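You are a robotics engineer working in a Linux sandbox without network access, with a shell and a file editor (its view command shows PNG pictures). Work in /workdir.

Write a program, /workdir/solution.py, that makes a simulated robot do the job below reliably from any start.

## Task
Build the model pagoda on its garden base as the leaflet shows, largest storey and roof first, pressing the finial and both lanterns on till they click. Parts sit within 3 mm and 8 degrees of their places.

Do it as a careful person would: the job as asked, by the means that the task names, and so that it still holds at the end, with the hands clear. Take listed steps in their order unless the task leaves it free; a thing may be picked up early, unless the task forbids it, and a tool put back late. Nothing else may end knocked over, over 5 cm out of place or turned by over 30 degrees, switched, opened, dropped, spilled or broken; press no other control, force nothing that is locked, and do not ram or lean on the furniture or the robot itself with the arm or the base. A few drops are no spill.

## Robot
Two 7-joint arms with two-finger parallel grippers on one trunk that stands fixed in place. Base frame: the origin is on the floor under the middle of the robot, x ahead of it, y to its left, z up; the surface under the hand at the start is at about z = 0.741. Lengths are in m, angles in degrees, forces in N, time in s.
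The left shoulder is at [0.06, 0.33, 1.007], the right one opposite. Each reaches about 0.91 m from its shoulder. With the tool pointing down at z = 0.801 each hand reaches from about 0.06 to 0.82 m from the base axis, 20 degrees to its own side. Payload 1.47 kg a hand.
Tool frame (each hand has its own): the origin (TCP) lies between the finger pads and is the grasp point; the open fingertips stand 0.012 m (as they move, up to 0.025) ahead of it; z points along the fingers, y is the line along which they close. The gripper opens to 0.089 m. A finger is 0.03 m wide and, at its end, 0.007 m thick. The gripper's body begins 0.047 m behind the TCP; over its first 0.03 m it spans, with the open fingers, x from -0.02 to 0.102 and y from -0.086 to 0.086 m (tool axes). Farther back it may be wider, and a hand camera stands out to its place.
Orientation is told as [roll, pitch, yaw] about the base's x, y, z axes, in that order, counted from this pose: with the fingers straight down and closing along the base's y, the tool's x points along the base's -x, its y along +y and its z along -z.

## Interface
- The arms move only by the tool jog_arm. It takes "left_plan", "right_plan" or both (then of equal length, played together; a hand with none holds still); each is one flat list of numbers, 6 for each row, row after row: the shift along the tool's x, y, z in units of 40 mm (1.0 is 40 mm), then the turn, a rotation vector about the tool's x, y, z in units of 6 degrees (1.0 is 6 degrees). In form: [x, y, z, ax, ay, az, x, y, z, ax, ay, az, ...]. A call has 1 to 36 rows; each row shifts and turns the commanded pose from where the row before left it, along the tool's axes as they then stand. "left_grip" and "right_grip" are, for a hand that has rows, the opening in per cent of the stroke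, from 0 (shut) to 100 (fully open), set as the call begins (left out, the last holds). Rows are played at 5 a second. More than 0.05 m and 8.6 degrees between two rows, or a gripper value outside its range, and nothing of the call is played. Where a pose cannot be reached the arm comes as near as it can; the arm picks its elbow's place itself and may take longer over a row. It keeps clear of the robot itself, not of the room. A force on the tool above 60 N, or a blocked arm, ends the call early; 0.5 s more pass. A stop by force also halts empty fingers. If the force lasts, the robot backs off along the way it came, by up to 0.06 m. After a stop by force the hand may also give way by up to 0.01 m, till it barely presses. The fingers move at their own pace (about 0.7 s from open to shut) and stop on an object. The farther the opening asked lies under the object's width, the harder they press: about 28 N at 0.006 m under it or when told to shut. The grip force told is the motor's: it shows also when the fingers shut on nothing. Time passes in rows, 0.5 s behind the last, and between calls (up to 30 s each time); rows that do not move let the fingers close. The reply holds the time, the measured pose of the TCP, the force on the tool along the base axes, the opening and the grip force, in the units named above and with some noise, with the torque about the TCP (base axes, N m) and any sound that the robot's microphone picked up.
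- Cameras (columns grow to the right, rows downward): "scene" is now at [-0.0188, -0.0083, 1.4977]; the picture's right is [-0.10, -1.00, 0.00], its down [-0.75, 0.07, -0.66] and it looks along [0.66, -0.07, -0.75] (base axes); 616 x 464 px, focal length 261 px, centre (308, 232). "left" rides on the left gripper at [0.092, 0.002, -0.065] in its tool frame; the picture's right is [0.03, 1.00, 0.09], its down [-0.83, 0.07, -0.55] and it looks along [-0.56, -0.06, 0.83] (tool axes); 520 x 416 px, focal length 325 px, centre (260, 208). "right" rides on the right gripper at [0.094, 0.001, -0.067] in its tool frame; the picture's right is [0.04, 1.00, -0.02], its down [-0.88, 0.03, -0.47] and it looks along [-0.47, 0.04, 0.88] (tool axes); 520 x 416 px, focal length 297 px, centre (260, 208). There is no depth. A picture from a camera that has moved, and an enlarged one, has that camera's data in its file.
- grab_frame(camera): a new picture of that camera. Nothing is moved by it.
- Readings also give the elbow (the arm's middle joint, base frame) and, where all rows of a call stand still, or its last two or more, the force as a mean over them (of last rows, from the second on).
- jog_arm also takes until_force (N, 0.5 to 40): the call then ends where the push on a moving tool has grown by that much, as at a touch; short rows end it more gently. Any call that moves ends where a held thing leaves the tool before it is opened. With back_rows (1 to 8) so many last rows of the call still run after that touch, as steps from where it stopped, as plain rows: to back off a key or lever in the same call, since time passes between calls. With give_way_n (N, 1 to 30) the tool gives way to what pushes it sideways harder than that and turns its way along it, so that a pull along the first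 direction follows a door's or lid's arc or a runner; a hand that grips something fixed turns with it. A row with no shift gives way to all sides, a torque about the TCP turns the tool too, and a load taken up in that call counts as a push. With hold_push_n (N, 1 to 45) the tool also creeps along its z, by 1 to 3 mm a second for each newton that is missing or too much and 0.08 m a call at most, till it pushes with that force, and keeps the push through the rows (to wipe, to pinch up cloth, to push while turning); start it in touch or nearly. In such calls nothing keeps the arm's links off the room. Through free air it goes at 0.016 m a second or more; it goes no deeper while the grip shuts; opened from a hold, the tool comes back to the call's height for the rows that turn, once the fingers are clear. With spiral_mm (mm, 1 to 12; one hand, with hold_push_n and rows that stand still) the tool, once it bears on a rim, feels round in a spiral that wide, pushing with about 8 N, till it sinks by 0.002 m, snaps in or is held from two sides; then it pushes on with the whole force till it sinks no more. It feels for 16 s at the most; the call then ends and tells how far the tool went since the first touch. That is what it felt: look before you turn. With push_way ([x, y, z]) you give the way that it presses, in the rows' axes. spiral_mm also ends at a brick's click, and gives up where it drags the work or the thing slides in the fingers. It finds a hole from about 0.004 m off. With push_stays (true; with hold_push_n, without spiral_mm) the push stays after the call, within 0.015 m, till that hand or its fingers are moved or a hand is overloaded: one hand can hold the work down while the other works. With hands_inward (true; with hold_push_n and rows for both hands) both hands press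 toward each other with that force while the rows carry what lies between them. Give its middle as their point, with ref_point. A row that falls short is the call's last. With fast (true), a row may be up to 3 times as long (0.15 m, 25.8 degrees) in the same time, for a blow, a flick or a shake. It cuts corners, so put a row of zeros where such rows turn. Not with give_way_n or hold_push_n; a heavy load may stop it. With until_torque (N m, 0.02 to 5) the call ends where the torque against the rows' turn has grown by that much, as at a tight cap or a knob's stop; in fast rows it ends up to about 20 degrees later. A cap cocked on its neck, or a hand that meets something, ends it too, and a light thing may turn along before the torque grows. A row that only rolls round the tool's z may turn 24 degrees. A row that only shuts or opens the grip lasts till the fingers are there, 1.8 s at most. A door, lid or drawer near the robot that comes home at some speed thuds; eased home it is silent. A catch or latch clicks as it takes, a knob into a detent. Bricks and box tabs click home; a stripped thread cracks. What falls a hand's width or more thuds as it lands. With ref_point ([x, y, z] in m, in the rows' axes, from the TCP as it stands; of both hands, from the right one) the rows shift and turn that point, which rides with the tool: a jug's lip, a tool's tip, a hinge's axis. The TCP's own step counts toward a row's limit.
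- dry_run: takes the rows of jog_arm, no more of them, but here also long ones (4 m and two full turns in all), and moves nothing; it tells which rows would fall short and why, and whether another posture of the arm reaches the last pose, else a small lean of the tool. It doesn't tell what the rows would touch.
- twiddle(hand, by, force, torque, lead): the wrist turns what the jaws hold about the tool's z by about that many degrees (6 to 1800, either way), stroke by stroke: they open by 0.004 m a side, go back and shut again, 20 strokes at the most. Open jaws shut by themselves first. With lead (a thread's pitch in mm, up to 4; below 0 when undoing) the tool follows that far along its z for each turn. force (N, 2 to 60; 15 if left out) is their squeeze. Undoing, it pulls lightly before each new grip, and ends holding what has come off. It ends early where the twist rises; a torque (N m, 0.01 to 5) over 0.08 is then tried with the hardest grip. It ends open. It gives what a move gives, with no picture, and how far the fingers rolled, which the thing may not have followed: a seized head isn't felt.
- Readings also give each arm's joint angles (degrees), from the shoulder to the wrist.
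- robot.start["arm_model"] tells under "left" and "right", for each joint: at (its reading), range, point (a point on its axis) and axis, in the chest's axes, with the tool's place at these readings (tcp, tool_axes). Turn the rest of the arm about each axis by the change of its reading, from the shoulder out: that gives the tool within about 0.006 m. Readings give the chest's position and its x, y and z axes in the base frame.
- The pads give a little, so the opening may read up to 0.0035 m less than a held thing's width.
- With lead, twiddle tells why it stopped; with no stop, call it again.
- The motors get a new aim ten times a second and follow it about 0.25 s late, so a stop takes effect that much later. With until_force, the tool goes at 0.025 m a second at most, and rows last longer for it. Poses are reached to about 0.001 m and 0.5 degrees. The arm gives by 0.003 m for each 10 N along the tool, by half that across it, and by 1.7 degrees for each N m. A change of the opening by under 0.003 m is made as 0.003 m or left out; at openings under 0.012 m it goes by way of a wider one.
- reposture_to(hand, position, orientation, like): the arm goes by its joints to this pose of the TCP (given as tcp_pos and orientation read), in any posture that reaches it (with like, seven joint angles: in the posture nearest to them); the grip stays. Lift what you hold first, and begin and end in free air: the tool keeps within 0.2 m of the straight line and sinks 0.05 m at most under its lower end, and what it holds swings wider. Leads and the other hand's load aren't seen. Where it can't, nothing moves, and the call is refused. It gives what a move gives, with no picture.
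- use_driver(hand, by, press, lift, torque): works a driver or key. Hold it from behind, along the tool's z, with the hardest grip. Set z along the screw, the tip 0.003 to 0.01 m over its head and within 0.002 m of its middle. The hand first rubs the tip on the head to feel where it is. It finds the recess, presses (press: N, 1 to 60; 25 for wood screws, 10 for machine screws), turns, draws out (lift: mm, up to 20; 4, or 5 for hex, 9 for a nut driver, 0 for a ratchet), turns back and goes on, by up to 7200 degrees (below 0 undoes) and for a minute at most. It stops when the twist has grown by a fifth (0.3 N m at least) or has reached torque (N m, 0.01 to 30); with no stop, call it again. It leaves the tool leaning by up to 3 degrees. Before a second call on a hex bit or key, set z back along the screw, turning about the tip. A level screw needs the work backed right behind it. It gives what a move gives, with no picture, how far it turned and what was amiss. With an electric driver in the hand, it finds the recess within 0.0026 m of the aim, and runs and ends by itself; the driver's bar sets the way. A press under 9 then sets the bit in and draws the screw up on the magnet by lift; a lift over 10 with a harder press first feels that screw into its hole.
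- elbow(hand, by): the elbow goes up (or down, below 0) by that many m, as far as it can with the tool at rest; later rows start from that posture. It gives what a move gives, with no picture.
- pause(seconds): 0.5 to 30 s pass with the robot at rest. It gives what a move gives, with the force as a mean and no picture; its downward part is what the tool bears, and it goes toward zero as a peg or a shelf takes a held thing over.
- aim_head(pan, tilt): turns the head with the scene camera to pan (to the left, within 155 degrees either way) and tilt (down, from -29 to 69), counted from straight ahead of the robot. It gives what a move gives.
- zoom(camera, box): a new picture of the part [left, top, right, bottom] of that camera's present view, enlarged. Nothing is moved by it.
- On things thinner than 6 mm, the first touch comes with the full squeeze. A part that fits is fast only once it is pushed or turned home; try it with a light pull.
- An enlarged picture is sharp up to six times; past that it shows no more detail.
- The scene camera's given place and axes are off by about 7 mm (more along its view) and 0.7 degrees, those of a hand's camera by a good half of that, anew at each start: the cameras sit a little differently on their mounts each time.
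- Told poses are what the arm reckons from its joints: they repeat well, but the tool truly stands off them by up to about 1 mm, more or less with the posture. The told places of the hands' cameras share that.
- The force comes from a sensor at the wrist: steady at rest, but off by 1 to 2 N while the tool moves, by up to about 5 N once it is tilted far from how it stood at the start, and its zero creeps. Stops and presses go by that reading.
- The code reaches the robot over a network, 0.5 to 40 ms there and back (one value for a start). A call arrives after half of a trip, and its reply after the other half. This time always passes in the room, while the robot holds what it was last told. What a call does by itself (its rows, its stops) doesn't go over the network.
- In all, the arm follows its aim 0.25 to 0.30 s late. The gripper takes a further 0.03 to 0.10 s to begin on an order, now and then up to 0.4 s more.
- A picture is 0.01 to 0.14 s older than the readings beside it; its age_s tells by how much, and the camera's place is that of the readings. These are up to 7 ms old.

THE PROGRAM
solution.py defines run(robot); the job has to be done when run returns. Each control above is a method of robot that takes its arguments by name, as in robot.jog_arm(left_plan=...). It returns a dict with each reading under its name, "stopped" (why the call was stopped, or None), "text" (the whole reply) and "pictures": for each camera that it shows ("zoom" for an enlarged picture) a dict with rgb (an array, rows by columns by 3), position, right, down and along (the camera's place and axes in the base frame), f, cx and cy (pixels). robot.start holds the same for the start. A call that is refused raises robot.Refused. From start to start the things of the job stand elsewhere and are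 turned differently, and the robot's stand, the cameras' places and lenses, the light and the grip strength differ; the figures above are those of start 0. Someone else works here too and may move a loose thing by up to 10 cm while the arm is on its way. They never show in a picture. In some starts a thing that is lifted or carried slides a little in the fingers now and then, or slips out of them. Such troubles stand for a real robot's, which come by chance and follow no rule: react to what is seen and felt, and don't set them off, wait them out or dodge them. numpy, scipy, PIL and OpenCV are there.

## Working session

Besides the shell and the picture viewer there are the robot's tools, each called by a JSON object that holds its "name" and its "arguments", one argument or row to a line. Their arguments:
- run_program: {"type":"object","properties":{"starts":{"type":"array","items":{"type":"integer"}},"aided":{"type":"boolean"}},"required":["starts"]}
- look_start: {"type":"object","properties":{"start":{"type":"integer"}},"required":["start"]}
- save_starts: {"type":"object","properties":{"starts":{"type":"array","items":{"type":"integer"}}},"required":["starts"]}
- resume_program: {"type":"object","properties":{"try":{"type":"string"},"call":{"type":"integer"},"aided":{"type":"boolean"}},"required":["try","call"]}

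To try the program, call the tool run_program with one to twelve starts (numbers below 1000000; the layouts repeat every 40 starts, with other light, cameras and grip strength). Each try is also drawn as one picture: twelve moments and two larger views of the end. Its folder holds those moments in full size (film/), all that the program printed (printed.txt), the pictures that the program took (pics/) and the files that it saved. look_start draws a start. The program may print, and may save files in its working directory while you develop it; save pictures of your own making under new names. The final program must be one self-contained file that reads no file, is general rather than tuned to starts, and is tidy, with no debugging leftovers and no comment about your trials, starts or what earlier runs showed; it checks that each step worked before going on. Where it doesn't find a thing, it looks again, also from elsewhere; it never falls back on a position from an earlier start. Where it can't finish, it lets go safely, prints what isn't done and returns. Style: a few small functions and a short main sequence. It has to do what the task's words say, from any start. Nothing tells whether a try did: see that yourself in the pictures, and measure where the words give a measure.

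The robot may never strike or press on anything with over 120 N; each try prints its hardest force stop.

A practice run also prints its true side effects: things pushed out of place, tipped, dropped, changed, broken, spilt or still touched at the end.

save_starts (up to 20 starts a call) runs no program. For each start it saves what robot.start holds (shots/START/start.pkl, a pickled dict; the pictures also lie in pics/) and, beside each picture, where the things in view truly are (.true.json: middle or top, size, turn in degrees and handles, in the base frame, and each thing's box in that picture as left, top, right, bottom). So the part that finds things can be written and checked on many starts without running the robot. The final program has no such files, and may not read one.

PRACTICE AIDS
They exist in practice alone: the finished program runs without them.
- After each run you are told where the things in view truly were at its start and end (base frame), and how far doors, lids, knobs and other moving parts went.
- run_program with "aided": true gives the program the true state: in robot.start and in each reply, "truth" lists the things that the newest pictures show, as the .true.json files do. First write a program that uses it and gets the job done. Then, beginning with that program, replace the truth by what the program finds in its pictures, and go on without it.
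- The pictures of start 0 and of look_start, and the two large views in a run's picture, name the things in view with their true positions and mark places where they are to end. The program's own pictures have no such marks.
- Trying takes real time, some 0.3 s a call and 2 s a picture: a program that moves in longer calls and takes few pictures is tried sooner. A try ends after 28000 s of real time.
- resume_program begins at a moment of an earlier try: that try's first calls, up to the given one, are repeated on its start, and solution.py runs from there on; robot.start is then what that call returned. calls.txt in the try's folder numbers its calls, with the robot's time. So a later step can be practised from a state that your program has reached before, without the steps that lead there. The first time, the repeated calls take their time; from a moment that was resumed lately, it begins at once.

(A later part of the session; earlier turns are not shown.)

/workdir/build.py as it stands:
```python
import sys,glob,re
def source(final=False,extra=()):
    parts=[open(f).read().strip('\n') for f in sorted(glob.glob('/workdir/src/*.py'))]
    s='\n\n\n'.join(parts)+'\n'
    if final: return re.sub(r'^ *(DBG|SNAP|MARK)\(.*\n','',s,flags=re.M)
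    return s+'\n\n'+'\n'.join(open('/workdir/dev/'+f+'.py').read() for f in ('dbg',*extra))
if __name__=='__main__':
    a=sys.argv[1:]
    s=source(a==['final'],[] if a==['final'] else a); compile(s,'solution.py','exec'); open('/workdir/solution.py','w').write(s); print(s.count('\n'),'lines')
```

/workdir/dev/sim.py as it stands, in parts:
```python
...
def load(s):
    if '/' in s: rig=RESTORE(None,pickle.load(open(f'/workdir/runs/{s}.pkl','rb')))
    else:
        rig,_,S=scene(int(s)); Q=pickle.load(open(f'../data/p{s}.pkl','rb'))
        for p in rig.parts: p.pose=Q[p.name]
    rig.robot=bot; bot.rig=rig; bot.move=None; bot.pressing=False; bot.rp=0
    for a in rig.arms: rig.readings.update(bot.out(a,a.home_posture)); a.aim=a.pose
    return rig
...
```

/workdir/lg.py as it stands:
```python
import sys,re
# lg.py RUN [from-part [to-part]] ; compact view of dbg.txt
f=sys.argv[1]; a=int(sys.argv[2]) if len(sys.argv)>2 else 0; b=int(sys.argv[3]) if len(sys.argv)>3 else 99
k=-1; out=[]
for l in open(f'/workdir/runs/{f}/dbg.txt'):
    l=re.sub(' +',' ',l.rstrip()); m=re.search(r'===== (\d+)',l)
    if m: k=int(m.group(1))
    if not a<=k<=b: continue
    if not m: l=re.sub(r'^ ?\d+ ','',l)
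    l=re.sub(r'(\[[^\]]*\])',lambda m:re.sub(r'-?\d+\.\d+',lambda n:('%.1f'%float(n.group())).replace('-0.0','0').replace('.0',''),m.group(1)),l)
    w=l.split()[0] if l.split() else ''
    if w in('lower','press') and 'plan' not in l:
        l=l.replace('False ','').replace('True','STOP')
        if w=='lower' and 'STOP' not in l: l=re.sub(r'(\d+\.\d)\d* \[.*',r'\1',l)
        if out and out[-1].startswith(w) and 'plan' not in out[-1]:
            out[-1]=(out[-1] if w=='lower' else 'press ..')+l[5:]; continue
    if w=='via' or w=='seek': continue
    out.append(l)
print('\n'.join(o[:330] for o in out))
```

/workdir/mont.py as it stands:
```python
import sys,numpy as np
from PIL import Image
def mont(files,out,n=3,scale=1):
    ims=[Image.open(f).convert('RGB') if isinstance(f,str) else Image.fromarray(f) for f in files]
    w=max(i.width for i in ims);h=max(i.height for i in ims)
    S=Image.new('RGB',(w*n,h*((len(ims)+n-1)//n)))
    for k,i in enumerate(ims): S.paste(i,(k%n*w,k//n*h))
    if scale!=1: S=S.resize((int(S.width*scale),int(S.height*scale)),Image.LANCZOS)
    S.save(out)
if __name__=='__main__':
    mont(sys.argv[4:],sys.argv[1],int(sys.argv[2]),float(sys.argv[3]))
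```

{"name": "run_program", "arguments": {
  "starts": [36,37,39,0,3,6,7,8,9,10,11,13],
  "aided": true
}}

```text
start 36: the program ran to its end; ended at 1497 s after 1220 calls; force stops 0; side effects: none; picture: runs/038_start36/film.png
truly, at the start (base frame, m): pagoda storey middle [0.607, -0.364, 0.773], turned -18.0 degrees; pagoda roof middle [0.688, 0.259, 0.764], turned 93.0 degrees; pagoda storey middle [0.564, -0.212, 0.77], turned -45.0 degrees; pagoda roof middle [0.558, 0.322, 0.764], turned 5.0 degrees; pagoda storey middle [0.556, -0.118, 0.77], turned 167.0 degrees; pagoda roof middle [0.694, 0.136, 0.764], turned -97.0 degrees; pagoda storey middle [0.564, -0.285, 0.77], turned -64.0 degrees; pagoda roof middle [0.567, 0.179, 0.764], turned 158.0 degrees; pagoda storey middle [0.618, -0.125, 0.77], turned -75.0 degrees; pagoda roof middle [0.695, 0.419, 0.764], turned -127.0 degrees; heart pillar middle [0.716, -0.417, 0.888], turned -59.0 degrees; spire block middle [0.646, -0.186, 0.76], turned 73.0 degrees; stone stair middle [0.702, -0.104, 0.761], turned 14.0 degrees; stone lantern middle [0.74, -0.212, 0.763], turned 86.0 degrees; stone lantern middle [0.661, -0.44, 0.756], turned -85.0 degrees; spares drawer middle [0.662, -0.705, 1.031], slid to 0.0 (shut 0.0, open 0.095)
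truly, at the end (base frame, m): pagoda roof middle [0.678, 0.0, 0.822], turned 93.0 degrees; pagoda roof middle [0.678, 0.0, 0.86], turned 3.0 degrees; pagoda roof middle [0.678, 0.001, 0.898], turned -87.0 degrees; pagoda storey middle [0.678, 0.001, 0.915], turned -88.0 degrees; pagoda roof middle [0.679, 0.001, 0.935], turned -178.0 degrees; pagoda storey middle [0.679, 0.001, 0.953], turned -88.0 degrees; pagoda roof middle [0.679, 0.001, 0.973], turned -178.0 degrees; spire block middle [0.678, 0.001, 0.98], turned 91.0 degrees; ringed spire middle [0.678, 0.002, 1.006], turned 55.0 degrees; spire finial middle [0.678, 0.001, 1.04], turned -153.0 degrees; stone lantern middle [0.593, 0.046, 0.787], turned -172.0 degrees; washers drawer middle [0.662, -0.705, 1.09], slid to 0.0 (shut 0.0, open 0.095); cells drawer middle [0.662, -0.705, 1.149], slid to 0.0 (shut 0.0, open 0.095); spares drawer middle [0.662, -0.705, 1.031], slid to 0.0 (shut 0.0, open 0.095)
truly, parts that move: spares drawer slides from 0 (shut) to 95 (open) mm: 0 at the start, 0 to 0 on the way, 0 at the end; washers drawer slides from 0 (shut) to 95 (open) mm: 0 at the start, 0 to 0 on the way, 0 at the end; right pencil drawer slides from 0 (shut) to 300 (open) mm: 0 at the start, 0 to 0 on the way, 0 at the end; calculator clear button slides from 0 (shut) to 2 (open) mm: -0 at the start, -0 to -0 on the way, -0 at the end; calculator equals button slides from 0 (shut) to 2 (open) mm: -0 at the start, -0 to -0 on the way, -0 at the end; wind-up radio crank turns from 0 (shut) to 360 (open) degrees: -0 at the start, -0 to -0 on the way, -0 at the end; calculator plus button slides from 0 (shut) to 2 (open) mm: -0 at the start, -0 to -0 on the way, -0 at the end; calculator zero button slides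 from 0 (shut) to 2 (open) mm: -0 at the start, -0 to -0 on the way, -0 at the end

start 37: the program ran to its end; ended at 1426 s after 1130 calls; force stops 0; side effects: none; picture: runs/038_start37/film.png
truly, at the start (base frame, m): pagoda storey middle [0.536, -0.424, 0.761], turned -5.0 degrees; pagoda roof middle [0.696, 0.214, 0.751], turned -102.0 degrees; pagoda storey middle [0.533, -0.28, 0.757], turned 117.0 degrees; pagoda roof middle [0.584, 0.278, 0.751], turned 89.0 degrees; pagoda storey middle [0.539, -0.184, 0.757], turned -43.0 degrees; pagoda roof middle [0.561, 0.138, 0.751], turned -91.0 degrees; pagoda storey middle [0.516, -0.345, 0.757], turned -91.0 degrees; pagoda roof middle [0.698, 0.09, 0.751], turned 77.0 degrees; pagoda storey middle [0.669, -0.198, 0.757], turned 97.0 degrees; pagoda roof middle [0.723, 0.329, 0.751], turned 11.0 degrees; heart pillar middle [0.688, -0.463, 0.878], turned -163.0 degrees; spire block middle [0.636, -0.249, 0.747], turned -111.0 degrees; ringed spire middle [0.644, -0.381, 0.761], turned 110.0 degrees; stone stair middle [0.721, -0.339, 0.748], turned 161.0 degrees; stone lantern middle [0.713, -0.298, 0.75], turned -120.0 degrees; stone lantern middle [0.679, -0.406, 0.75], turned 101.0 degrees
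truly, at the end (base frame, m): pagoda roof middle [0.67, -0.06, 0.849], turned 87.0 degrees; pagoda roof middle [0.67, -0.059, 0.888], turned -93.0 degrees; pagoda storey middle [0.67, -0.06, 0.906], turned -93.0 degrees; pagoda roof middle [0.671, -0.06, 0.926], turned 87.0 degrees; pagoda storey middle [0.671, -0.06, 0.944], turned 87.0 degrees; pagoda roof middle [0.671, -0.06, 0.965], turned -3.0 degrees; spire block middle [0.671, -0.06, 0.972], turned 177.0 degrees; ringed spire middle [0.671, -0.06, 0.998], turned 134.0 degrees; spire finial middle [0.671, -0.06, 1.033], turned -39.0 degrees
truly, parts that move: cells drawer slides from 0 (shut) to 95 (open) mm: 0 at the start, 0 to 0 on the way, 0 at the end; washers drawer slides from 0 (shut) to 95 (open) mm: 0 at the start, 0 to 0 on the way, 0 at the end; spares drawer slides from 0 (shut) to 95 (open) mm: 0 at the start, 0 to 0 on the way, 0 at the end; wind-up radio crank turns from 0 (shut) to 360 (open) degrees: -0 at the start, -0 to -0 on the way, -0 at the end

start 39: the program ran to its end; ended at 1315 s after 1030 calls; force stops 0; side effects: none; picture: runs/038_start39/film.png
truly, at the start (base frame, m): pagoda storey middle [0.458, -0.223, 0.762], turned -146.0 degrees; pagoda roof middle [0.523, 0.324, 0.753], turned 90.0 degrees; pagoda storey middle [0.446, -0.111, 0.759], turned -97.0 degrees; pagoda roof middle [0.621, 0.126, 0.753], turned 77.0 degrees; pagoda storey middle [0.423, -0.356, 0.759], turned 104.0 degrees; pagoda roof middle [0.631, 0.241, 0.753], turned -105.0 degrees; pagoda storey middle [0.428, -0.289, 0.759], turned 68.0 degrees; pagoda roof middle [0.683, 0.36, 0.753], turned 86.0 degrees; pagoda storey middle [0.553, -0.121, 0.759], turned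 88.0 degrees; pagoda roof middle [0.515, 0.203, 0.753], turned -27.0 degrees; heart pillar middle [0.583, -0.416, 0.879], turned 43.0 degrees; spire block middle [0.548, -0.206, 0.748], turned 134.0 degrees; ringed spire middle [0.412, -0.417, 0.762], turned 176.0 degrees; stone stair middle [0.593, -0.17, 0.749], turned 72.0 degrees; spire finial middle [0.543, -0.343, 0.749], turned 42.0 degrees; stone lantern middle [0.622, -0.232, 0.762], turned -125.0 degrees
truly, at the end (base frame, m): pagoda roof middle [0.591, -0.011, 0.851], turned 84.0 degrees; pagoda roof middle [0.592, -0.01, 0.89], turned -96.0 degrees; pagoda roof middle [0.592, -0.011, 0.929], turned 84.0 degrees; pagoda storey middle [0.592, -0.01, 0.946], turned 174.0 degrees; pagoda roof middle [0.592, -0.011, 0.967], turned -7.0 degrees; spire block middle [0.593, -0.011, 0.975], turned 83.0 degrees; ringed spire middle [0.593, -0.011, 1.0], turned 172.0 degrees; spire finial middle [0.593, -0.011, 1.035], turned -120.0 degrees; folded glasses middle [0.482, -0.524, 0.755], turned 22.0 degrees
truly, parts that move: washers drawer slides from 0 (shut) to 95 (open) mm: 0 at the start, 0 to 0 on the way, 0 at the end; cells drawer slides from 0 (shut) to 95 (open) mm: 0 at the start, 0 to 0 on the way, 0 at the end; spares drawer slides from 0 (shut) to 95 (open) mm: 0 at the start, 0 to 0 on the way, 0 at the end; fuses drawer slides from 0 (shut) to 95 (open) mm: -0 at the start, -0 to -0 on the way, -0 at the end

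start 0: the program ran to its end; ended at 1036 s after 553 calls; force stops 0; side effects: none; picture: runs/038_start0/film.png
truly, at the start (base frame, m): pagoda storey middle [0.498, -0.298, 0.768], turned -157.0 degrees; pagoda roof middle [0.626, 0.167, 0.759], turned -92.0 degrees; pagoda storey middle [0.518, -0.208, 0.764], turned -113.0 degrees; pagoda roof middle [0.493, 0.228, 0.759], turned -138.0 degrees; pagoda storey middle [0.495, -0.496, 0.764], turned -69.0 degrees; pagoda roof middle [0.623, 0.055, 0.759], turned -3.0 degrees; pagoda storey middle [0.532, -0.354, 0.764], turned 94.0 degrees; pagoda roof middle [0.645, 0.291, 0.759], turned -1.0 degrees; pagoda storey middle [0.587, -0.233, 0.764], turned 33.0 degrees; pagoda roof middle [0.497, 0.105, 0.759], turned 92.0 degrees; heart pillar middle [0.645, -0.481, 0.88], turned -116.0 degrees; spire block middle [0.562, -0.281, 0.754], turned 86.0 degrees; ringed spire middle [0.564, -0.495, 0.768], turned -72.0 degrees; stone stair middle [0.642, -0.191, 0.755], turned -154.0 degrees; spire finial middle [0.664, -0.566, 0.747], turned 87.0 degrees; stone lantern middle [0.643, -0.306, 0.767], turned -148.0 degrees
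truly, at the end (base frame, m): pagoda storey middle [0.498, -0.298, 0.768], turned -157.0 degrees; pagoda roof middle [0.626, 0.167, 0.759], turned -92.0 degrees; pagoda storey middle [0.518, -0.208, 0.764], turned -113.0 degrees; pagoda roof middle [0.493, 0.228, 0.759], turned -138.0 degrees; pagoda storey middle [0.495, -0.496, 0.764], turned -69.0 degrees; pagoda roof middle [0.623, 0.055, 0.759], turned -3.0 degrees; pagoda storey middle [0.532, -0.354, 0.764], turned 94.0 degrees; pagoda storey middle [0.587, -0.233, 0.764], turned 33.0 degrees; pagoda roof middle [0.497, 0.105, 0.759], turned 92.0 degrees; spire block middle [0.562, -0.281, 0.754], turned 86.0 degrees; stone stair middle [0.642, -0.191, 0.755], turned -154.0 degrees; stone lantern middle [0.532, -0.044, 0.781], turned -134.0 degrees
truly, parts that move: wind-up radio crank turns from 0 (shut) to 360 (open) degrees: -0 at the start, -0 to -0 on the way, -0 at the end; spares drawer slides from 0 (shut) to 95 (open) mm: 0 at the start, 0 to 0 on the way, 0 at the end

start 3: the program ran to its end; ended at 1370 s after 1069 calls; force stops 0; side effects: none; picture: runs/038_start3/film.png
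truly, at the start (base frame, m): pagoda storey middle [0.508, -0.098, 0.776], turned -3.0 degrees; pagoda roof middle [0.49, 0.447, 0.767], turned 104.0 degrees; pagoda storey middle [0.515, 0.003, 0.773], turned -120.0 degrees; pagoda roof middle [0.618, 0.272, 0.767], turned 106.0 degrees; pagoda storey middle [0.547, -0.254, 0.773], turned -104.0 degrees; pagoda roof middle [0.481, 0.315, 0.767], turned -85.0 degrees; pagoda storey middle [0.536, -0.158, 0.773], turned -156.0 degrees; pagoda roof middle [0.608, 0.394, 0.767], turned -37.0 degrees; pagoda storey middle [0.581, 0.014, 0.773], turned 171.0 degrees; pagoda roof middle [0.579, 0.527, 0.767], turned -44.0 degrees; heart pillar middle [0.69, -0.288, 0.892], turned -36.0 degrees; spire block middle [0.597, -0.055, 0.762], turned -113.0 degrees; ringed spire middle [0.464, 0.063, 0.776], turned 13.0 degrees; stone stair middle [0.653, 0.04, 0.763], turned -170.0 degrees; spire finial middle [0.649, -0.264, 0.763], turned -128.0 degrees; stone lantern middle [0.692, -0.096, 0.766], turned 63.0 degrees
truly, at the end (base frame, m): pagoda roof middle [0.616, 0.132, 0.826], turned 96.0 degrees; pagoda roof middle [0.616, 0.132, 0.864], turned 96.0 degrees; pagoda roof middle [0.616, 0.132, 0.902], turned -84.0 degrees; pagoda storey middle [0.616, 0.133, 0.92], turned -84.0 degrees; pagoda roof middle [0.616, 0.133, 0.941], turned 6.0 degrees; pagoda storey middle [0.616, 0.133, 0.958], turned -84.0 degrees; pagoda roof middle [0.616, 0.132, 0.979], turned -84.0 degrees; spire block middle [0.616, 0.132, 0.986], turned -83.0 degrees; ringed spire middle [0.616, 0.133, 1.012], turned 24.0 degrees; spire finial middle [0.616, 0.133, 1.046], turned -152.0 degrees; stone lantern middle [0.527, 0.172, 0.789],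 turned -168.0 degrees; washers drawer middle [0.643, -0.573, 1.092], slid to 0.0 (shut 0.0, open 0.095); cells drawer middle [0.643, -0.573, 1.151], slid to 0.0 (shut 0.0, open 0.095); spares drawer middle [0.643, -0.573, 1.033], slid to 0.0 (shut 0.0, open 0.095); fuses drawer middle [0.771, -0.56, 1.092], slid to 0.0 (shut 0.0, open 0.095); coins drawer middle [0.771, -0.56, 1.151], slid to 0.0 (shut 0.0, open 0.095)
truly, parts that move: washers drawer slides from 0 (shut) to 95 (open) mm: 0 at the start, 0 to 0 on the way, 0 at the end; cells drawer slides from 0 (shut) to 95 (open) mm: 0 at the start, 0 to 0 on the way, 0 at the end; spares drawer slides from 0 (shut) to 95 (open) mm: 0 at the start, 0 to 0 on the way, 0 at the end; fuses drawer slides from 0 (shut) to 95 (open) mm: 0 at the start, 0 to 0 on the way, 0 at the end; wind-up radio crank turns from 0 (shut) to 360 (open) degrees: -0 at the start, -0 to -0 on the way, -0 at the end; coins drawer slides from 0 (shut) to 95 (open) mm: 0 at the start, 0 to 0 on the way, 0 at the end

start 6: the program ran to its end; ended at 1573 s after 1216 calls; force stops 0; side effects: none; picture: runs/038_start6/film.png
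truly, at the start (base frame, m): pagoda storey middle [0.475, -0.308, 0.759], turned 144.0 degrees; pagoda roof middle [0.645, 0.126, 0.749], turned -175.0 degrees; pagoda storey middle [0.508, -0.223, 0.755], turned 161.0 degrees; pagoda roof middle [0.64, 0.015, 0.749], turned 2.0 degrees; pagoda storey middle [0.464, -0.449, 0.755], turned -116.0 degrees; pagoda roof middle [0.489, 0.073, 0.749], turned -37.0 degrees; pagoda storey middle [0.47, -0.387, 0.755], turned -97.0 degrees; pagoda roof middle [0.523, 0.191, 0.749], turned 9.0 degrees; pagoda storey middle [0.57, -0.235, 0.755], turned 161.0 degrees; pagoda roof middle [0.656, 0.256, 0.749], turned 152.0 degrees; heart pillar middle [0.592, -0.509, 0.869], turned -68.0 degrees; spire block middle [0.551, -0.339, 0.745], turned 84.0 degrees; ringed spire middle [0.432, -0.497, 0.758], turned 137.0 degrees; stone stair middle [0.53, -0.496, 0.746], turned 118.0 degrees; spire finial middle [0.566, -0.434, 0.751], turned -44.0 degrees; stone lantern middle [0.605, -0.351, 0.758], turned -39.0 degrees
truly, at the end (base frame, m): pagoda roof middle [0.608, -0.121, 0.806], turned 176.0 degrees; pagoda roof middle [0.608, -0.121, 0.842], turned -4.0 degrees; pagoda roof middle [0.608, -0.121, 0.879], turned -95.0 degrees; pagoda storey middle [0.608, -0.121, 0.895], turned -95.0 degrees; pagoda roof middle [0.608, -0.121, 0.915], turned -5.0 degrees; pagoda storey middle [0.609, -0.121, 0.932], turned -95.0 degrees; pagoda roof middle [0.608, -0.121, 0.951], turned 175.0 degrees; spire block middle [0.608, -0.121, 0.958], turned 85.0 degrees; ringed spire middle [0.609, -0.12, 0.983], turned -178.0 degrees; spire finial middle [0.608, -0.121, 1.016], turned 26.0 degrees; stone lantern middle [0.525, -0.162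, 0.771], turned 30.0 degrees; cells drawer middle [0.514, -0.82, 1.135], slid to 0.0 (shut 0.0, open 0.095); washers drawer middle [0.514, -0.82, 1.076], slid to 0.0 (shut 0.0, open 0.095)
truly, parts that move: wind-up radio crank turns from 0 (shut) to 360 (open) degrees: -0 at the start, -0 to -0 on the way, -0 at the end; spares drawer slides from 0 (shut) to 95 (open) mm: 0 at the start, 0 to 0 on the way, 0 at the end; washers drawer slides from 0 (shut) to 95 (open) mm: 0 at the start, 0 to 0 on the way, 0 at the end; cells drawer slides from 0 (shut) to 95 (open) mm: 0 at the start, 0 to 0 on the way, 0 at the end; fuses drawer slides from 0 (shut) to 95 (open) mm: 0 at the start, 0 to 0 on the way, 0 at the end; corks drawer slides from 0 (shut) to 95 (open) mm: 0 at the start, 0 to 0 on the way, 0 at the end; calculator clear button slides from 0 (shut) to 2 (open) mm: -0 at the start, -0 to -0 on the way, -0 at the end; calculator zero button slides from 0 (shut) to 2 (open) mm: -0 at the start, -0 to -0 on the way, -0 at the end

start 7: the program ran to its end; ended at 1498 s after 1150 calls; force stops 0; side effects: none; picture: runs/038_start7/film.png
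truly, at the start (base frame, m): pagoda storey middle [0.517, -0.23, 0.769], turned -77.0 degrees; pagoda roof middle [0.679, 0.217, 0.76], turned -88.0 degrees; pagoda storey middle [0.521, -0.155, 0.766], turned 68.0 degrees; pagoda roof middle [0.567, 0.269, 0.76], turned 84.0 degrees; pagoda storey middle [0.558, -0.396, 0.766], turned -105.0 degrees; pagoda roof middle [0.566, 0.144, 0.76], turned 171.0 degrees; pagoda storey middle [0.494, -0.297, 0.766], turned 42.0 degrees; pagoda roof middle [0.729, 0.392, 0.758], turned 12.0 degrees; pagoda storey middle [0.604, -0.183, 0.766], turned 118.0 degrees; pagoda roof middle [0.655, 0.089, 0.76], turned -114.0 degrees; heart pillar middle [0.621, -0.412, 0.879], turned -33.0 degrees; spire block middle [0.569, -0.217, 0.756], turned 93.0 degrees; ringed spire middle [0.581, -0.481, 0.762], turned -113.0 degrees; stone stair middle [0.658, -0.201, 0.757], turned -142.0 degrees; spire finial middle [0.638, -0.465, 0.75], turned -56.0 degrees; stone lantern middle [0.662, -0.271, 0.769], turned 20.0 degrees
truly, at the end (base frame, m): pagoda roof middle [0.638, 0.126, 0.769], turned -35.0 degrees; pagoda roof middle [0.729, 0.392, 0.758], turned 12.0 degrees; wind-up radio crank middle [0.707, 0.477, 0.842], turned to -0.0 degrees (shut 0.0, open 360.0)
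truly, parts that move: washers drawer slides from 0 (shut) to 95 (open) mm: 0 at the start, 0 to 0 on the way, 0 at the end; wind-up radio crank turns from 0 (shut) to 360 (open) degrees: -0 at the start, -0 to -0 on the way, -0 at the end

start 8: the program ran to its end; ended at 1524 s after 1164 calls; force stops 0; side effects: none; picture: runs/038_start8/film.png
truly, at the start (base frame, m): pagoda storey middle [0.512, -0.244, 0.772], turned -20.0 degrees; pagoda roof middle [0.677, 0.216, 0.763], turned 98.0 degrees; pagoda storey middle [0.498, -0.393, 0.768], turned 159.0 degrees; pagoda roof middle [0.55, 0.297, 0.763], turned -36.0 degrees; pagoda storey middle [0.547, -0.152, 0.768], turned 164.0 degrees; pagoda roof middle [0.687, 0.086, 0.763], turned 103.0 degrees; pagoda storey middle [0.527, -0.308, 0.768], turned -8.0 degrees; pagoda roof middle [0.553, 0.138, 0.763], turned 77.0 degrees; pagoda storey middle [0.599, -0.166, 0.768], turned -134.0 degrees; pagoda roof middle [0.7, 0.332, 0.763], turned -163.0 degrees; heart pillar middle [0.657, -0.436, 0.884], turned -19.0 degrees; spire block middle [0.591, -0.221, 0.758], turned 18.0 degrees; ringed spire middle [0.668, -0.153, 0.772], turned 31.0 degrees; stone stair middle [0.619, -0.439, 0.759], turned 116.0 degrees; stone lantern middle [0.658, -0.256, 0.771], turned -159.0 degrees; stone lantern middle [0.645, -0.368, 0.762], turned 22.0 degrees
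truly, at the end (base frame, m): pagoda roof middle [0.653, -0.045, 0.894], turned 85.0 degrees; pagoda roof middle [0.654, -0.045, 0.932], turned 85.0 degrees; pagoda storey middle [0.654, -0.045, 0.949], turned -96.0 degrees; pagoda roof middle [0.654, -0.045, 0.969], turned 174.0 degrees; spire block middle [0.654, -0.045, 0.976], turned -6.0 degrees; ringed spire middle [0.655, -0.044, 1.001], turned 29.0 degrees; spire finial middle [0.655, -0.044, 1.035], turned -161.0 degrees
truly, parts that move: washers drawer slides from 0 (shut) to 95 (open) mm: 0 at the start, 0 to 0 on the way, 0 at the end; spares drawer slides from 0 (shut) to 95 (open) mm: 0 at the start, 0 to 0 on the way, 0 at the end; wind-up radio crank turns from 0 (shut) to 360 (open) degrees: -0 at the start, -0 to -0 on the way, -0 at the end

start 9: the program ran to its end; ended at 1479 s after 1141 calls; force stops 0; side effects: none; picture: runs/038_start9/film.png
truly, at the start (base frame, m): pagoda storey middle [0.493, -0.207, 0.776], turned 42.0 degrees; pagoda roof middle [0.629, 0.173, 0.766], turned -4.0 degrees; pagoda storey middle [0.47, -0.288, 0.772], turned -165.0 degrees; pagoda roof middle [0.508, 0.126, 0.766], turned -87.0 degrees; pagoda storey middle [0.52, -0.474, 0.772], turned -76.0 degrees; pagoda roof middle [0.51, 0.259, 0.766], turned 93.0 degrees; pagoda storey middle [0.475, -0.356, 0.772], turned -146.0 degrees; pagoda roof middle [0.631, 0.053, 0.766], turned -29.0 degrees; pagoda storey middle [0.563, -0.197, 0.772], turned 45.0 degrees; pagoda roof middle [0.658, 0.367, 0.763], turned 98.0 degrees; heart pillar middle [0.63, -0.469, 0.888], turned -106.0 degrees; spire block middle [0.573, -0.258, 0.762], turned -42.0 degrees; ringed spire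 middle [0.427, -0.492, 0.768], turned 142.0 degrees; stone stair middle [0.615, -0.518, 0.759], turned -114.0 degrees; spire finial middle [0.647, -0.513, 0.755], turned -100.0 degrees; stone lantern middle [0.655, -0.289, 0.775], turned -22.0 degrees
truly, at the end (base frame, m): pagoda roof middle [0.604, -0.081, 0.861], turned -92.0 degrees; pagoda roof middle [0.604, -0.081, 0.898], turned 88.0 degrees; pagoda roof middle [0.604, -0.081, 0.935], turned -92.0 degrees; pagoda storey middle [0.604, -0.081, 0.953], turned 88.0 degrees; pagoda roof middle [0.604, -0.081, 0.972], turned -2.0 degrees; spire block middle [0.604, -0.081, 0.98], turned -92.0 degrees; ringed spire middle [0.603, -0.08, 1.005], turned -161.0 degrees; spire finial middle [0.604, -0.081, 1.038], turned -92.0 degrees
truly, parts that move: wind-up radio crank turns from 0 (shut) to 360 (open) degrees: -0 at the start, -0 to -0 on the way, -0 at the end; wind-up radio mode switch slides from 0 (shut) to 16 (open) mm: 0 at the start, 0 to 0 on the way, 0 at the end; washers drawer slides from 0 (shut) to 95 (open) mm: 0 at the start, 0 to 0 on the way, 0 at the end; top desk drawer slides from 0 (shut) to 364 (open) mm: 0 at the start, 0 to 0 on the way, 0 at the end; right pencil drawer slides from 0 (shut) to 300 (open) mm: 42.5 at the start, 42.5 to 42.5 on the way, 42.5 at the end; calculator plus button slides from 0 (shut) to 2 (open) mm: -0 at the start, -0 to -0 on the way, -0 at the end; calculator equals button slides from 0 (shut) to 2 (open) mm: -0 at the start, -0 to -0 on the way, -0 at the end; calculator minus button slides from 0 (shut) to 2 (open) mm: -0 at the start, -0 to -0 on the way, -0 at the end

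start 10: the program ran to its end; ended at 1388 s after 1142 calls; force stops 0; side effects: none; picture: runs/038_start10/film.png
truly, at the start (base frame, m): pagoda storey middle [0.576, -0.215, 0.776], turned 110.0 degrees; pagoda roof middle [0.695, 0.243, 0.767], turned -173.0 degrees; pagoda storey middle [0.607, -0.401, 0.773], turned 22.0 degrees; pagoda roof middle [0.697, 0.114, 0.767], turned -89.0 degrees; pagoda storey middle [0.597, -0.141, 0.773], turned -40.0 degrees; pagoda roof middle [0.575, 0.263, 0.767], turned -96.0 degrees; pagoda storey middle [0.583, -0.299, 0.773], turned 17.0 degrees; pagoda roof middle [0.579, 0.151, 0.767], turned 156.0 degrees; pagoda storey middle [0.649, -0.159, 0.773], turned -100.0 degrees; pagoda roof middle [0.735, 0.355, 0.767], turned -99.0 degrees; heart pillar middle [0.743, -0.41, 0.889], turned 60.0 degrees; spire block middle [0.684, -0.208, 0.763], turned -168.0 degrees; ringed spire middle [0.531, -0.19, 0.769], turned -77.0 degrees; stone stair middle [0.671, -0.402, 0.764], turned -172.0 degrees; stone lantern middle [0.738, -0.265, 0.776], turned -146.0 degrees; stone lantern middle [0.714, -0.374, 0.766], turned -103.0 degrees
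truly, at the end (base frame, m): pagoda roof middle [0.692, -0.025, 0.899], turned -87.0 degrees; pagoda roof middle [0.692, -0.025, 0.936], turned 92.0 degrees; pagoda storey middle [0.692, -0.025, 0.953], turned -88.0 degrees; pagoda roof middle [0.692, -0.025, 0.973], turned -88.0 degrees; spire block middle [0.693, -0.025, 0.98], turned -178.0 degrees; ringed spire middle [0.692, -0.024, 1.005], turned -73.0 degrees; spire finial middle [0.692, -0.024, 1.038], turned -107.0 degrees
truly, parts that move: left pencil drawer slides from 0 (shut) to 300 (open) mm: 33.6 at the start, 33.6 to 33.6 on the way, 33.6 at the end; wind-up radio crank turns from 0 (shut) to 360 (open) degrees: -0 at the start, -0 to -0 on the way, -0 at the end; calculator plus button slides from 0 (shut) to 2 (open) mm: -0 at the start, -0 to -0 on the way, -0 at the end; right pencil drawer slides from 0 (shut) to 300 (open) mm: 32.3 at the start, 32.3 to 32.3 on the way, 32.3 at the end

start 11: the program ran to its end; ended at 1701 s after 1283 calls; force stops 0; side effects: none; picture: runs/038_start11/film.png
truly, at the start (base frame, m): pagoda storey middle [0.544, -0.361, 0.763], turned -151.0 degrees; pagoda roof middle [0.576, 0.234, 0.754], turned 92.0 degrees; pagoda storey middle [0.481, -0.214, 0.76], turned 114.0 degrees; pagoda roof middle [0.585, 0.118, 0.754], turned 89.0 degrees; pagoda storey middle [0.494, -0.123, 0.76], turned -70.0 degrees; pagoda roof middle [0.464, 0.282, 0.754], turned 67.0 degrees; pagoda storey middle [0.503, -0.303, 0.76], turned 142.0 degrees; pagoda roof middle [0.573, 0.34, 0.754], turned -179.0 degrees; pagoda storey middle [0.548, -0.116, 0.76], turned -177.0 degrees; pagoda roof middle [0.477, 0.167, 0.754], turned 102.0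 degrees; heart pillar middle [0.655, -0.382, 0.872], turned -96.0 degrees; spire block middle [0.577, -0.181, 0.75], turned 175.0 degrees; ringed spire middle [0.476, -0.391, 0.763], turned -75.0 degrees; stone stair middle [0.657, -0.226, 0.751], turned 157.0 degrees; spire finial middle [0.628, -0.369, 0.751], turned 3.0 degrees; stone lantern middle [0.609, -0.227, 0.753], turned 163.0 degrees
truly, at the end (base frame, m): pagoda roof middle [0.587, -0.01, 0.846], turned 96.0 degrees; pagoda roof middle [0.587, -0.01, 0.882], turned 96.0 degrees; pagoda roof middle [0.587, -0.01, 0.918], turned -174.0 degrees; pagoda storey middle [0.587, -0.01, 0.934], turned -174.0 degrees; pagoda roof middle [0.587, -0.01, 0.954], turned 96.0 degrees; spire block middle [0.587, -0.01, 0.96], turned -174.0 degrees; ringed spire middle [0.587, -0.01, 0.984], turned -32.0 degrees; spire finial middle [0.587, -0.01, 1.017], turned -159.0 degrees
truly, parts that move: wind-up radio crank turns from 0 (shut) to 360 (open) degrees: -0 at the start, -0 to -0 on the way, -0 at the end; fuses drawer slides from 0 (shut) to 95 (open) mm: 0 at the start, 0 to 0 on the way, 0 at the end; left pencil drawer slides from 0 (shut) to 300 (open) mm: 49.8 at the start, 49.8 to 49.8 on the way, 49.8 at the end; right pencil drawer slides from 0 (shut) to 300 (open) mm: 50.6 at the start, 50.6 to 50.6 on the way, 50.6 at the end; wind-up radio mode switch slides from 0 (shut) to 16 (open) mm: 0 at the start, 0 to 0 on the way, 0 at the end; washers drawer slides from 0 (shut) to 95 (open) mm: 0 at the start, 0 to 0 on the way, 0 at the end; cells drawer slides from 0 (shut) to 95 (open) mm: 0 at the start, 0 to 0 on the way, 0 at the end; calculator clear button slides from 0 (shut) to 2 (open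) mm: -0 at the start, -0 to -0 on the way, -0 at the end

start 13: the program ran to its end; ended at 1540 s after 1186 calls; force stops 0; side effects: none; picture: runs/038_start13/film.png
truly, at the start (base frame, m): pagoda storey middle [0.475, -0.326, 0.771], turned 101.0 degrees; pagoda roof middle [0.664, 0.12, 0.762], turned 180.0 degrees; pagoda storey middle [0.518, -0.231, 0.768], turned 11.0 degrees; pagoda roof middle [0.655, 0.003, 0.762], turned 175.0 degrees; pagoda storey middle [0.474, -0.457, 0.768], turned 164.0 degrees; pagoda roof middle [0.547, 0.072, 0.762], turned 82.0 degrees; pagoda storey middle [0.482, -0.395, 0.768], turned 97.0 degrees; pagoda roof middle [0.555, 0.179, 0.762], turned 74.0 degrees; pagoda storey middle [0.576, -0.246, 0.768], turned 8.0 degrees; pagoda roof middle [0.688, 0.264, 0.762], turned 30.0 degrees; heart pillar middle [0.61, -0.505, 0.881], turned -15.0 degrees; spire block middle [0.553, -0.289, 0.758], turned 65.0 degrees; ringed spire middle [0.539, -0.46, 0.771], turned 27.0 degrees; stone stair middle [0.663, -0.302, 0.759], turned 71.0 degrees; spire finial middle [0.551, -0.498, 0.759], turned -122.0 degrees; stone lantern middle [0.609, -0.336, 0.771], turned 26.0 degrees
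truly, at the end (base frame, m): pagoda roof middle [0.617, -0.124, 0.818], turned 174.0 degrees; pagoda roof middle [0.617, -0.123, 0.854], turned 174.0 degrees; pagoda roof middle [0.617, -0.124, 0.891], turned -6.0 degrees; pagoda roof middle [0.618, -0.124, 0.927], turned -6.0 degrees; pagoda storey middle [0.618, -0.124, 0.944], turned -6.0 degrees; pagoda roof middle [0.618, -0.124, 0.963], turned -6.0 degrees; spire block middle [0.618, -0.124, 0.97], turned 85.0 degrees; ringed spire middle [0.619, -0.124, 0.994], turned 52.0 degrees; spire finial middle [0.619, -0.124, 1.027], turned -148.0 degrees; stone lantern middle [0.543, -0.069, 0.784], turned 60.0 degrees; washers drawer middle [0.496, -0.82, 1.088], slid to 0.0 (shut 0.0, open 0.095); cells drawer middle [0.496, -0.82, 1.147], slid to 0.0 (shut 0.0, open 0.095); spares drawer middle [0.496, -0.82, 1.029], slid to 0.0 (shut 0.0, open 0.095)
truly, parts that move: calculator zero button slides from 0 (shut) to 2 (open) mm: -0 at the start, -0 to -0 on the way, -0 at the end; wind-up radio crank turns from 0 (shut) to 360 (open) degrees: -0 at the start, -0 to -0 on the way, -0 at the end; calculator clear button slides from 0 (shut) to 2 (open) mm: -0 at the start, -0 to -0 on the way, -0 at the end; washers drawer slides from 0 (shut) to 95 (open) mm: 0 at the start, 0 to 0 on the way, 0 at the end; calculator equals button slides from 0 (shut) to 2 (open) mm: -0 at the start, -0 to -0 on the way, -0 at the end; wind-up radio mode switch slides from 0 (shut) to 16 (open) mm: 0 at the start, 0 to 0 on the way, 0 at the end; spares drawer slides from 0 (shut) to 95 (open) mm: 0 at the start, 0 to 0 on the way, 0 at the end; cells drawer slides from 0 (shut) to 95 (open) mm: 0 at the start, 0 to 0 on the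 way, 0 at the end
```

```bash
cd /workdir; cat sm.sh; for r in runs/038_start*; do echo "${r#runs/038_} $(grep -c TROUBLE $r/dbg.txt) $(grep -h 'VERDICT\|ENDED\|done\|Error' $r/dbg.txt | sed 's/.*worst//' | tr '\n' ' ' | cut -c1-200)"; done; python3 lg.py 038_start0 1 1 | grep -v "presence\|^down\|^via\|^base" | cut -c1-170 | head -60
```

```text
for d in /workdir/runs/$1_*; do r=$(basename $d); echo "--- $r"; python3 /workdir/lg.py $r | grep -E "=====|TROUBLE|STOP|OTHER|refused|~~|gone|jumped|Error|done|pop|thud|VERDICT|ENDED" | grep -v "lantern \[.*\] 1$" | awk '/=====/{h=$3" "$4" "$5; next}{print (h?"["h"] ":"") $0; h=""}' | cut -c1-${W:-140} | uniq -c | sed 's/^ *1 //' | head -${N:-25}; done
start0 7 2203 ENDED there is no room to grip the right lantern  [0.00 0.00 0.00 0.00 0.00] unseen [1 2 3 4 6 8 10 12 14 15 16] 2217 done 1035.800 calls 553 built 1 
start10 1  [1.00 1.00 0.75 0.00 0.63] unseen [3] 2647 done 1388.100 calls 1142 built 17 
start11 1  [1.00 1.01 1.01 0.00 0.59] unseen [3] 3423 done 1700.800 calls 1283 built 17 
start13 1  [1.41 1.00 1.01 0.00 1.00] unseen [3] 3086 done 1539.900 calls 1186 built 17 
start3 0  [0.66 1.00 1.29 0.00 1.00] unseen [3] 2648 done 1369.700 calls 1069 built 17 
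start36 2  [1.00 1.00 0.88 0.00 1.37] unseen [3] 2826 done 1496.900 calls 1220 built 17 
start37 0  [1.00 1.00 1.26 0.00 0.24] unseen [3] 2744 done 1425.600 calls 1130 built 17 
start39 0  [1.54 1.00 0.95 0.00 0.61] unseen [3] 2432 done 1314.700 calls 1030 built 17 
start6 3  [1.00 1.00 1.38 0.00 1.00] unseen [3] 2974 done 1572.800 calls 1216 built 17 
start7 7 3132 ENDED the roof 3 is not to be found  [1.07 0.71 0.51 0.00 0.77] unseen [3 8 10 12 14 15 16] 3155 done 1497.900 calls 1150 built 8 
start8 0  [1.50 1.00 1.35 1.00 1.00] unseen [3] 2901 done 1523.900 calls 1164 built 17 
start9 1  [1.00 1.00 1.19 0.00 0.60] unseen [3] 2907 done 1478.700 calls 1141 built 17 
 823 ===== 1 right lantern call 180 t 258.100
inspect right lantern 0.543 <687.0 -459.0 756.2 y-112.4 t85.8>
plan right lantern inf [inf inf] [0.4 0.4]
trial 2.381 room 1.888 33.889
trial 2.474 room 1.830 33.901
trial 2.328 room 3.972 [-27.5 27]
trial 2.179 room 3.893 [-35.1 45]
trial inf room -16.632 [-26.3 18]
rescue [2.6 inf 2.2]
nudge right lantern 2.179 <681.8 -431.5 776.7 y179.1 t138.2> [11.2 -43.6 0]
hover 0.428 <687.1 -458.8 756.0 y-112.4 t85.8> <682.8 -421.9 814.6 y179.1 t138.0>
nudged [11.2 -44.2 -0.3] [0.7 0.6 0.7]
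askew [[0 <694.2 -501.6 753.4 y-116.6 t83.5>] [0.2 <692.8 -520.3 744.4 y64.1 t80.4>] [0.1 <706.3 -494.8 749.5 y15.6 t104.1>] [0.3 <705.8 -511.9 725.9 y107.7 t63.6>]]
inspect right lantern 0.312 <705.8 -511.9 725.9 y89.1 t63.6>
plan right lantern inf [inf inf] [0.4 0.4]
trial inf room -10.835 20.000
trial inf room -11.620 20.010
trial inf room -9.303 [-39.5 18]
rescue [inf inf inf]
TROUBLE there is no room to grip the right lantern
inspect right lantern 0.545 <707.7 -472.1 749.0 y-95.0 t87.3>
plan right lantern inf [inf inf] [0.4 0.4]
trial inf room -1.922 33.966
trial inf room -3.780 33.817
trial 5.022 room 4.000 [-36.9 36]
trial 10.313 room 1.481 [-41.2 27]
rescue [inf inf 5]
nudge right lantern 5.022 <695.2 -448.0 772.5 y-154.7 t139.0> [-0.3 -36 0]
hover 0.428 <707.6 -472.6 748.8 y-95.0 t87.3> <689.1 -440.4 806.8 y-154.7 t138.9>
nudged [-1.1 -20 0.4] [0.8 0.5 -0.2]
inspect right lantern 0.457 <708.3 -486.0 749.0 y-93.1 t87.3>
plan right lantern inf [inf inf] [0.4 0.4]
trial inf room -3.788 33.799
trial inf room -3.181 19.855
trial 5.237 room 2.240 [-34.2 45]
rescue [inf inf 5.2]
nudge right lantern 5.237 <697.6 -461.3 770.6 y-162.7 t135.8> [-0.4 -45 0]
hover 0.430 <708.2 -486.5 748.8 y-93.1 t87.3> <693.3 -452.8 806.0 y-162.5 t135.8>
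nudged [0.7 -8 0.6] [0.4 0.1 0.4]
inspect right lantern 0.449 <708.7 -489.6 749.1 y-94.1 t87.3>
plan right lantern inf [inf inf] [0.4 0.4]
trial inf room -2.962 20.028
trial inf room -2.587 19.949
trial 5.911 room 2.053 [-34.3 36]
rescue [inf inf 5.9]
nudge right lantern 5.911 <697.6 -466.5 771.3 y-163.3 t139.8> [-0.3 -36 0]
hover 0.435 <708.8 -490.1 748.9 y-94.0 t87.3> <694.0 -458.4 807.3 y-163.2 t139.8>
nudged [0.7 -8.8 0.5] [0.4 -0.1 -0.1]
inspect right lantern 0.469 <709.1 -494.2 749.0 y-94.2 t87.3>
plan right lantern inf [inf inf] [0.4 0.4]
trial inf room -3.973 20.024
trial inf room -3.457 20.043
trial 10.009 room 2.095 [-34.3 18]
rescue [inf inf 10]
nudge right lantern 10.009 <696.2 -470.9 770.1 y-155.0 t140.0> [-0.2 -18 0]
hover 0.308 <708.8 -494.7 748.9 y-94.3 t87.3> <691.4 -462.9 806.9 y-154.9 t140.1>
nudged [0.5 -9.7 0.1] [0.4 -0.1 0.1]
tight route 0.750
tight route 0.750
inspect right lantern 0.473 <709.2 -500.1 749.4 y-93.9 t87.3>
```

```bash
cd /workdir && python3 lg.py 038_start0 | grep "right lantern" | head -4 | cut -c1-150; python3 lg.py 038_start0 1 1 | grep "^inspect\|^nudged" | tail -n +12 | cut -c1-90 | uniq | head -12; ls runs/038_start0 | grep "inspect_rightl.*jpg" | head -30 | tr '\n' ' '; cd dev; F=$(ls ../runs/038_start0 | grep inspect_rightl | grep pkl | sed -n '1p;3p;12p' | cut -c1-4 | sed 's/^/038_start0\//'); python3 - $F <<'E'
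from lib import *
ims=[]
for f in sys.argv[1:]:
    D=pickle.load(open(glob.glob('/workdir/runs/'+f+'*.pkl')[0],'rb')); n=D['state']['calls']
    c=[g for g in sorted(glob.glob('/workdir/runs/038_start0/pics/*_right.png')) if int(g.split('/')[-1].split('_')[0])<=n][-2:]
    ims+=[cv2.imread(g)[...,::-1] for g in c]
mont(ims,'../pics/m.png',3,1)
E
```

```text
 823 ===== 1 right lantern call 180 t 258.100
inspect right lantern 0.543 <687.0 -459.0 756.2 y-112.4 t85.8>
plan right lantern inf [inf inf] [0.4 0.4]
nudge right lantern 2.179 <681.8 -431.5 776.7 y179.1 t138.2> [11.2 -43.6 0]
inspect right lantern 0.473 <709.2 -500.1 749.4 y-93.9 t87.3>
nudged [0.7 -7.7 0.1] [0.7 -0.2 0.2]
inspect right lantern 0.464 <709.4 -503.5 748.9 y-94.1 t87.4>
nudged [0.5 -19 0.1] [0.5 0 0.2]
inspect right lantern 0.496 <709.7 -519.4 749.0 y-93.6 t87.3>
inspect right lantern 0.507 <709.7 -519.0 749.1 y-93.5 t87.3>
inspect right lantern 0.514 <709.5 -519.0 749.4 y-93.5 t87.4>
nudged [0.5 -7 1] [0.2 0 0.2]
inspect right lantern 0.522 <709.6 -524.1 749.2 y-94.2 t86.9>
inspect right lantern 0.530 <709.7 -524.1 749.1 y-94.2 t86.9>
inspect right lantern 0.491 <709.6 -523.9 749.1 y-94.2 t87.1>
inspect right lantern 0.494 <709.7 -523.9 749.2 y-94.2 t87.0>
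s009_inspect_rightlantern.jpg s011_inspect_rightlantern.jpg s012_inspect_rightlantern.jpg s016_inspect_rightlantern.jpg s018_inspect_rightlantern.jpg s020_inspect_rightlantern.jpg s022_inspect_rightlantern.jpg s024_inspect_rightlantern.jpg s026_inspect_rightlantern.jpg s027_inspect_rightlantern.jpg s031_inspect_rightlantern.jpg s035_inspect_rightlantern.jpg s036_inspect_rightlantern.jpg s040_inspect_rightlantern.jpg s044_inspect_rightlantern.jpg 
```

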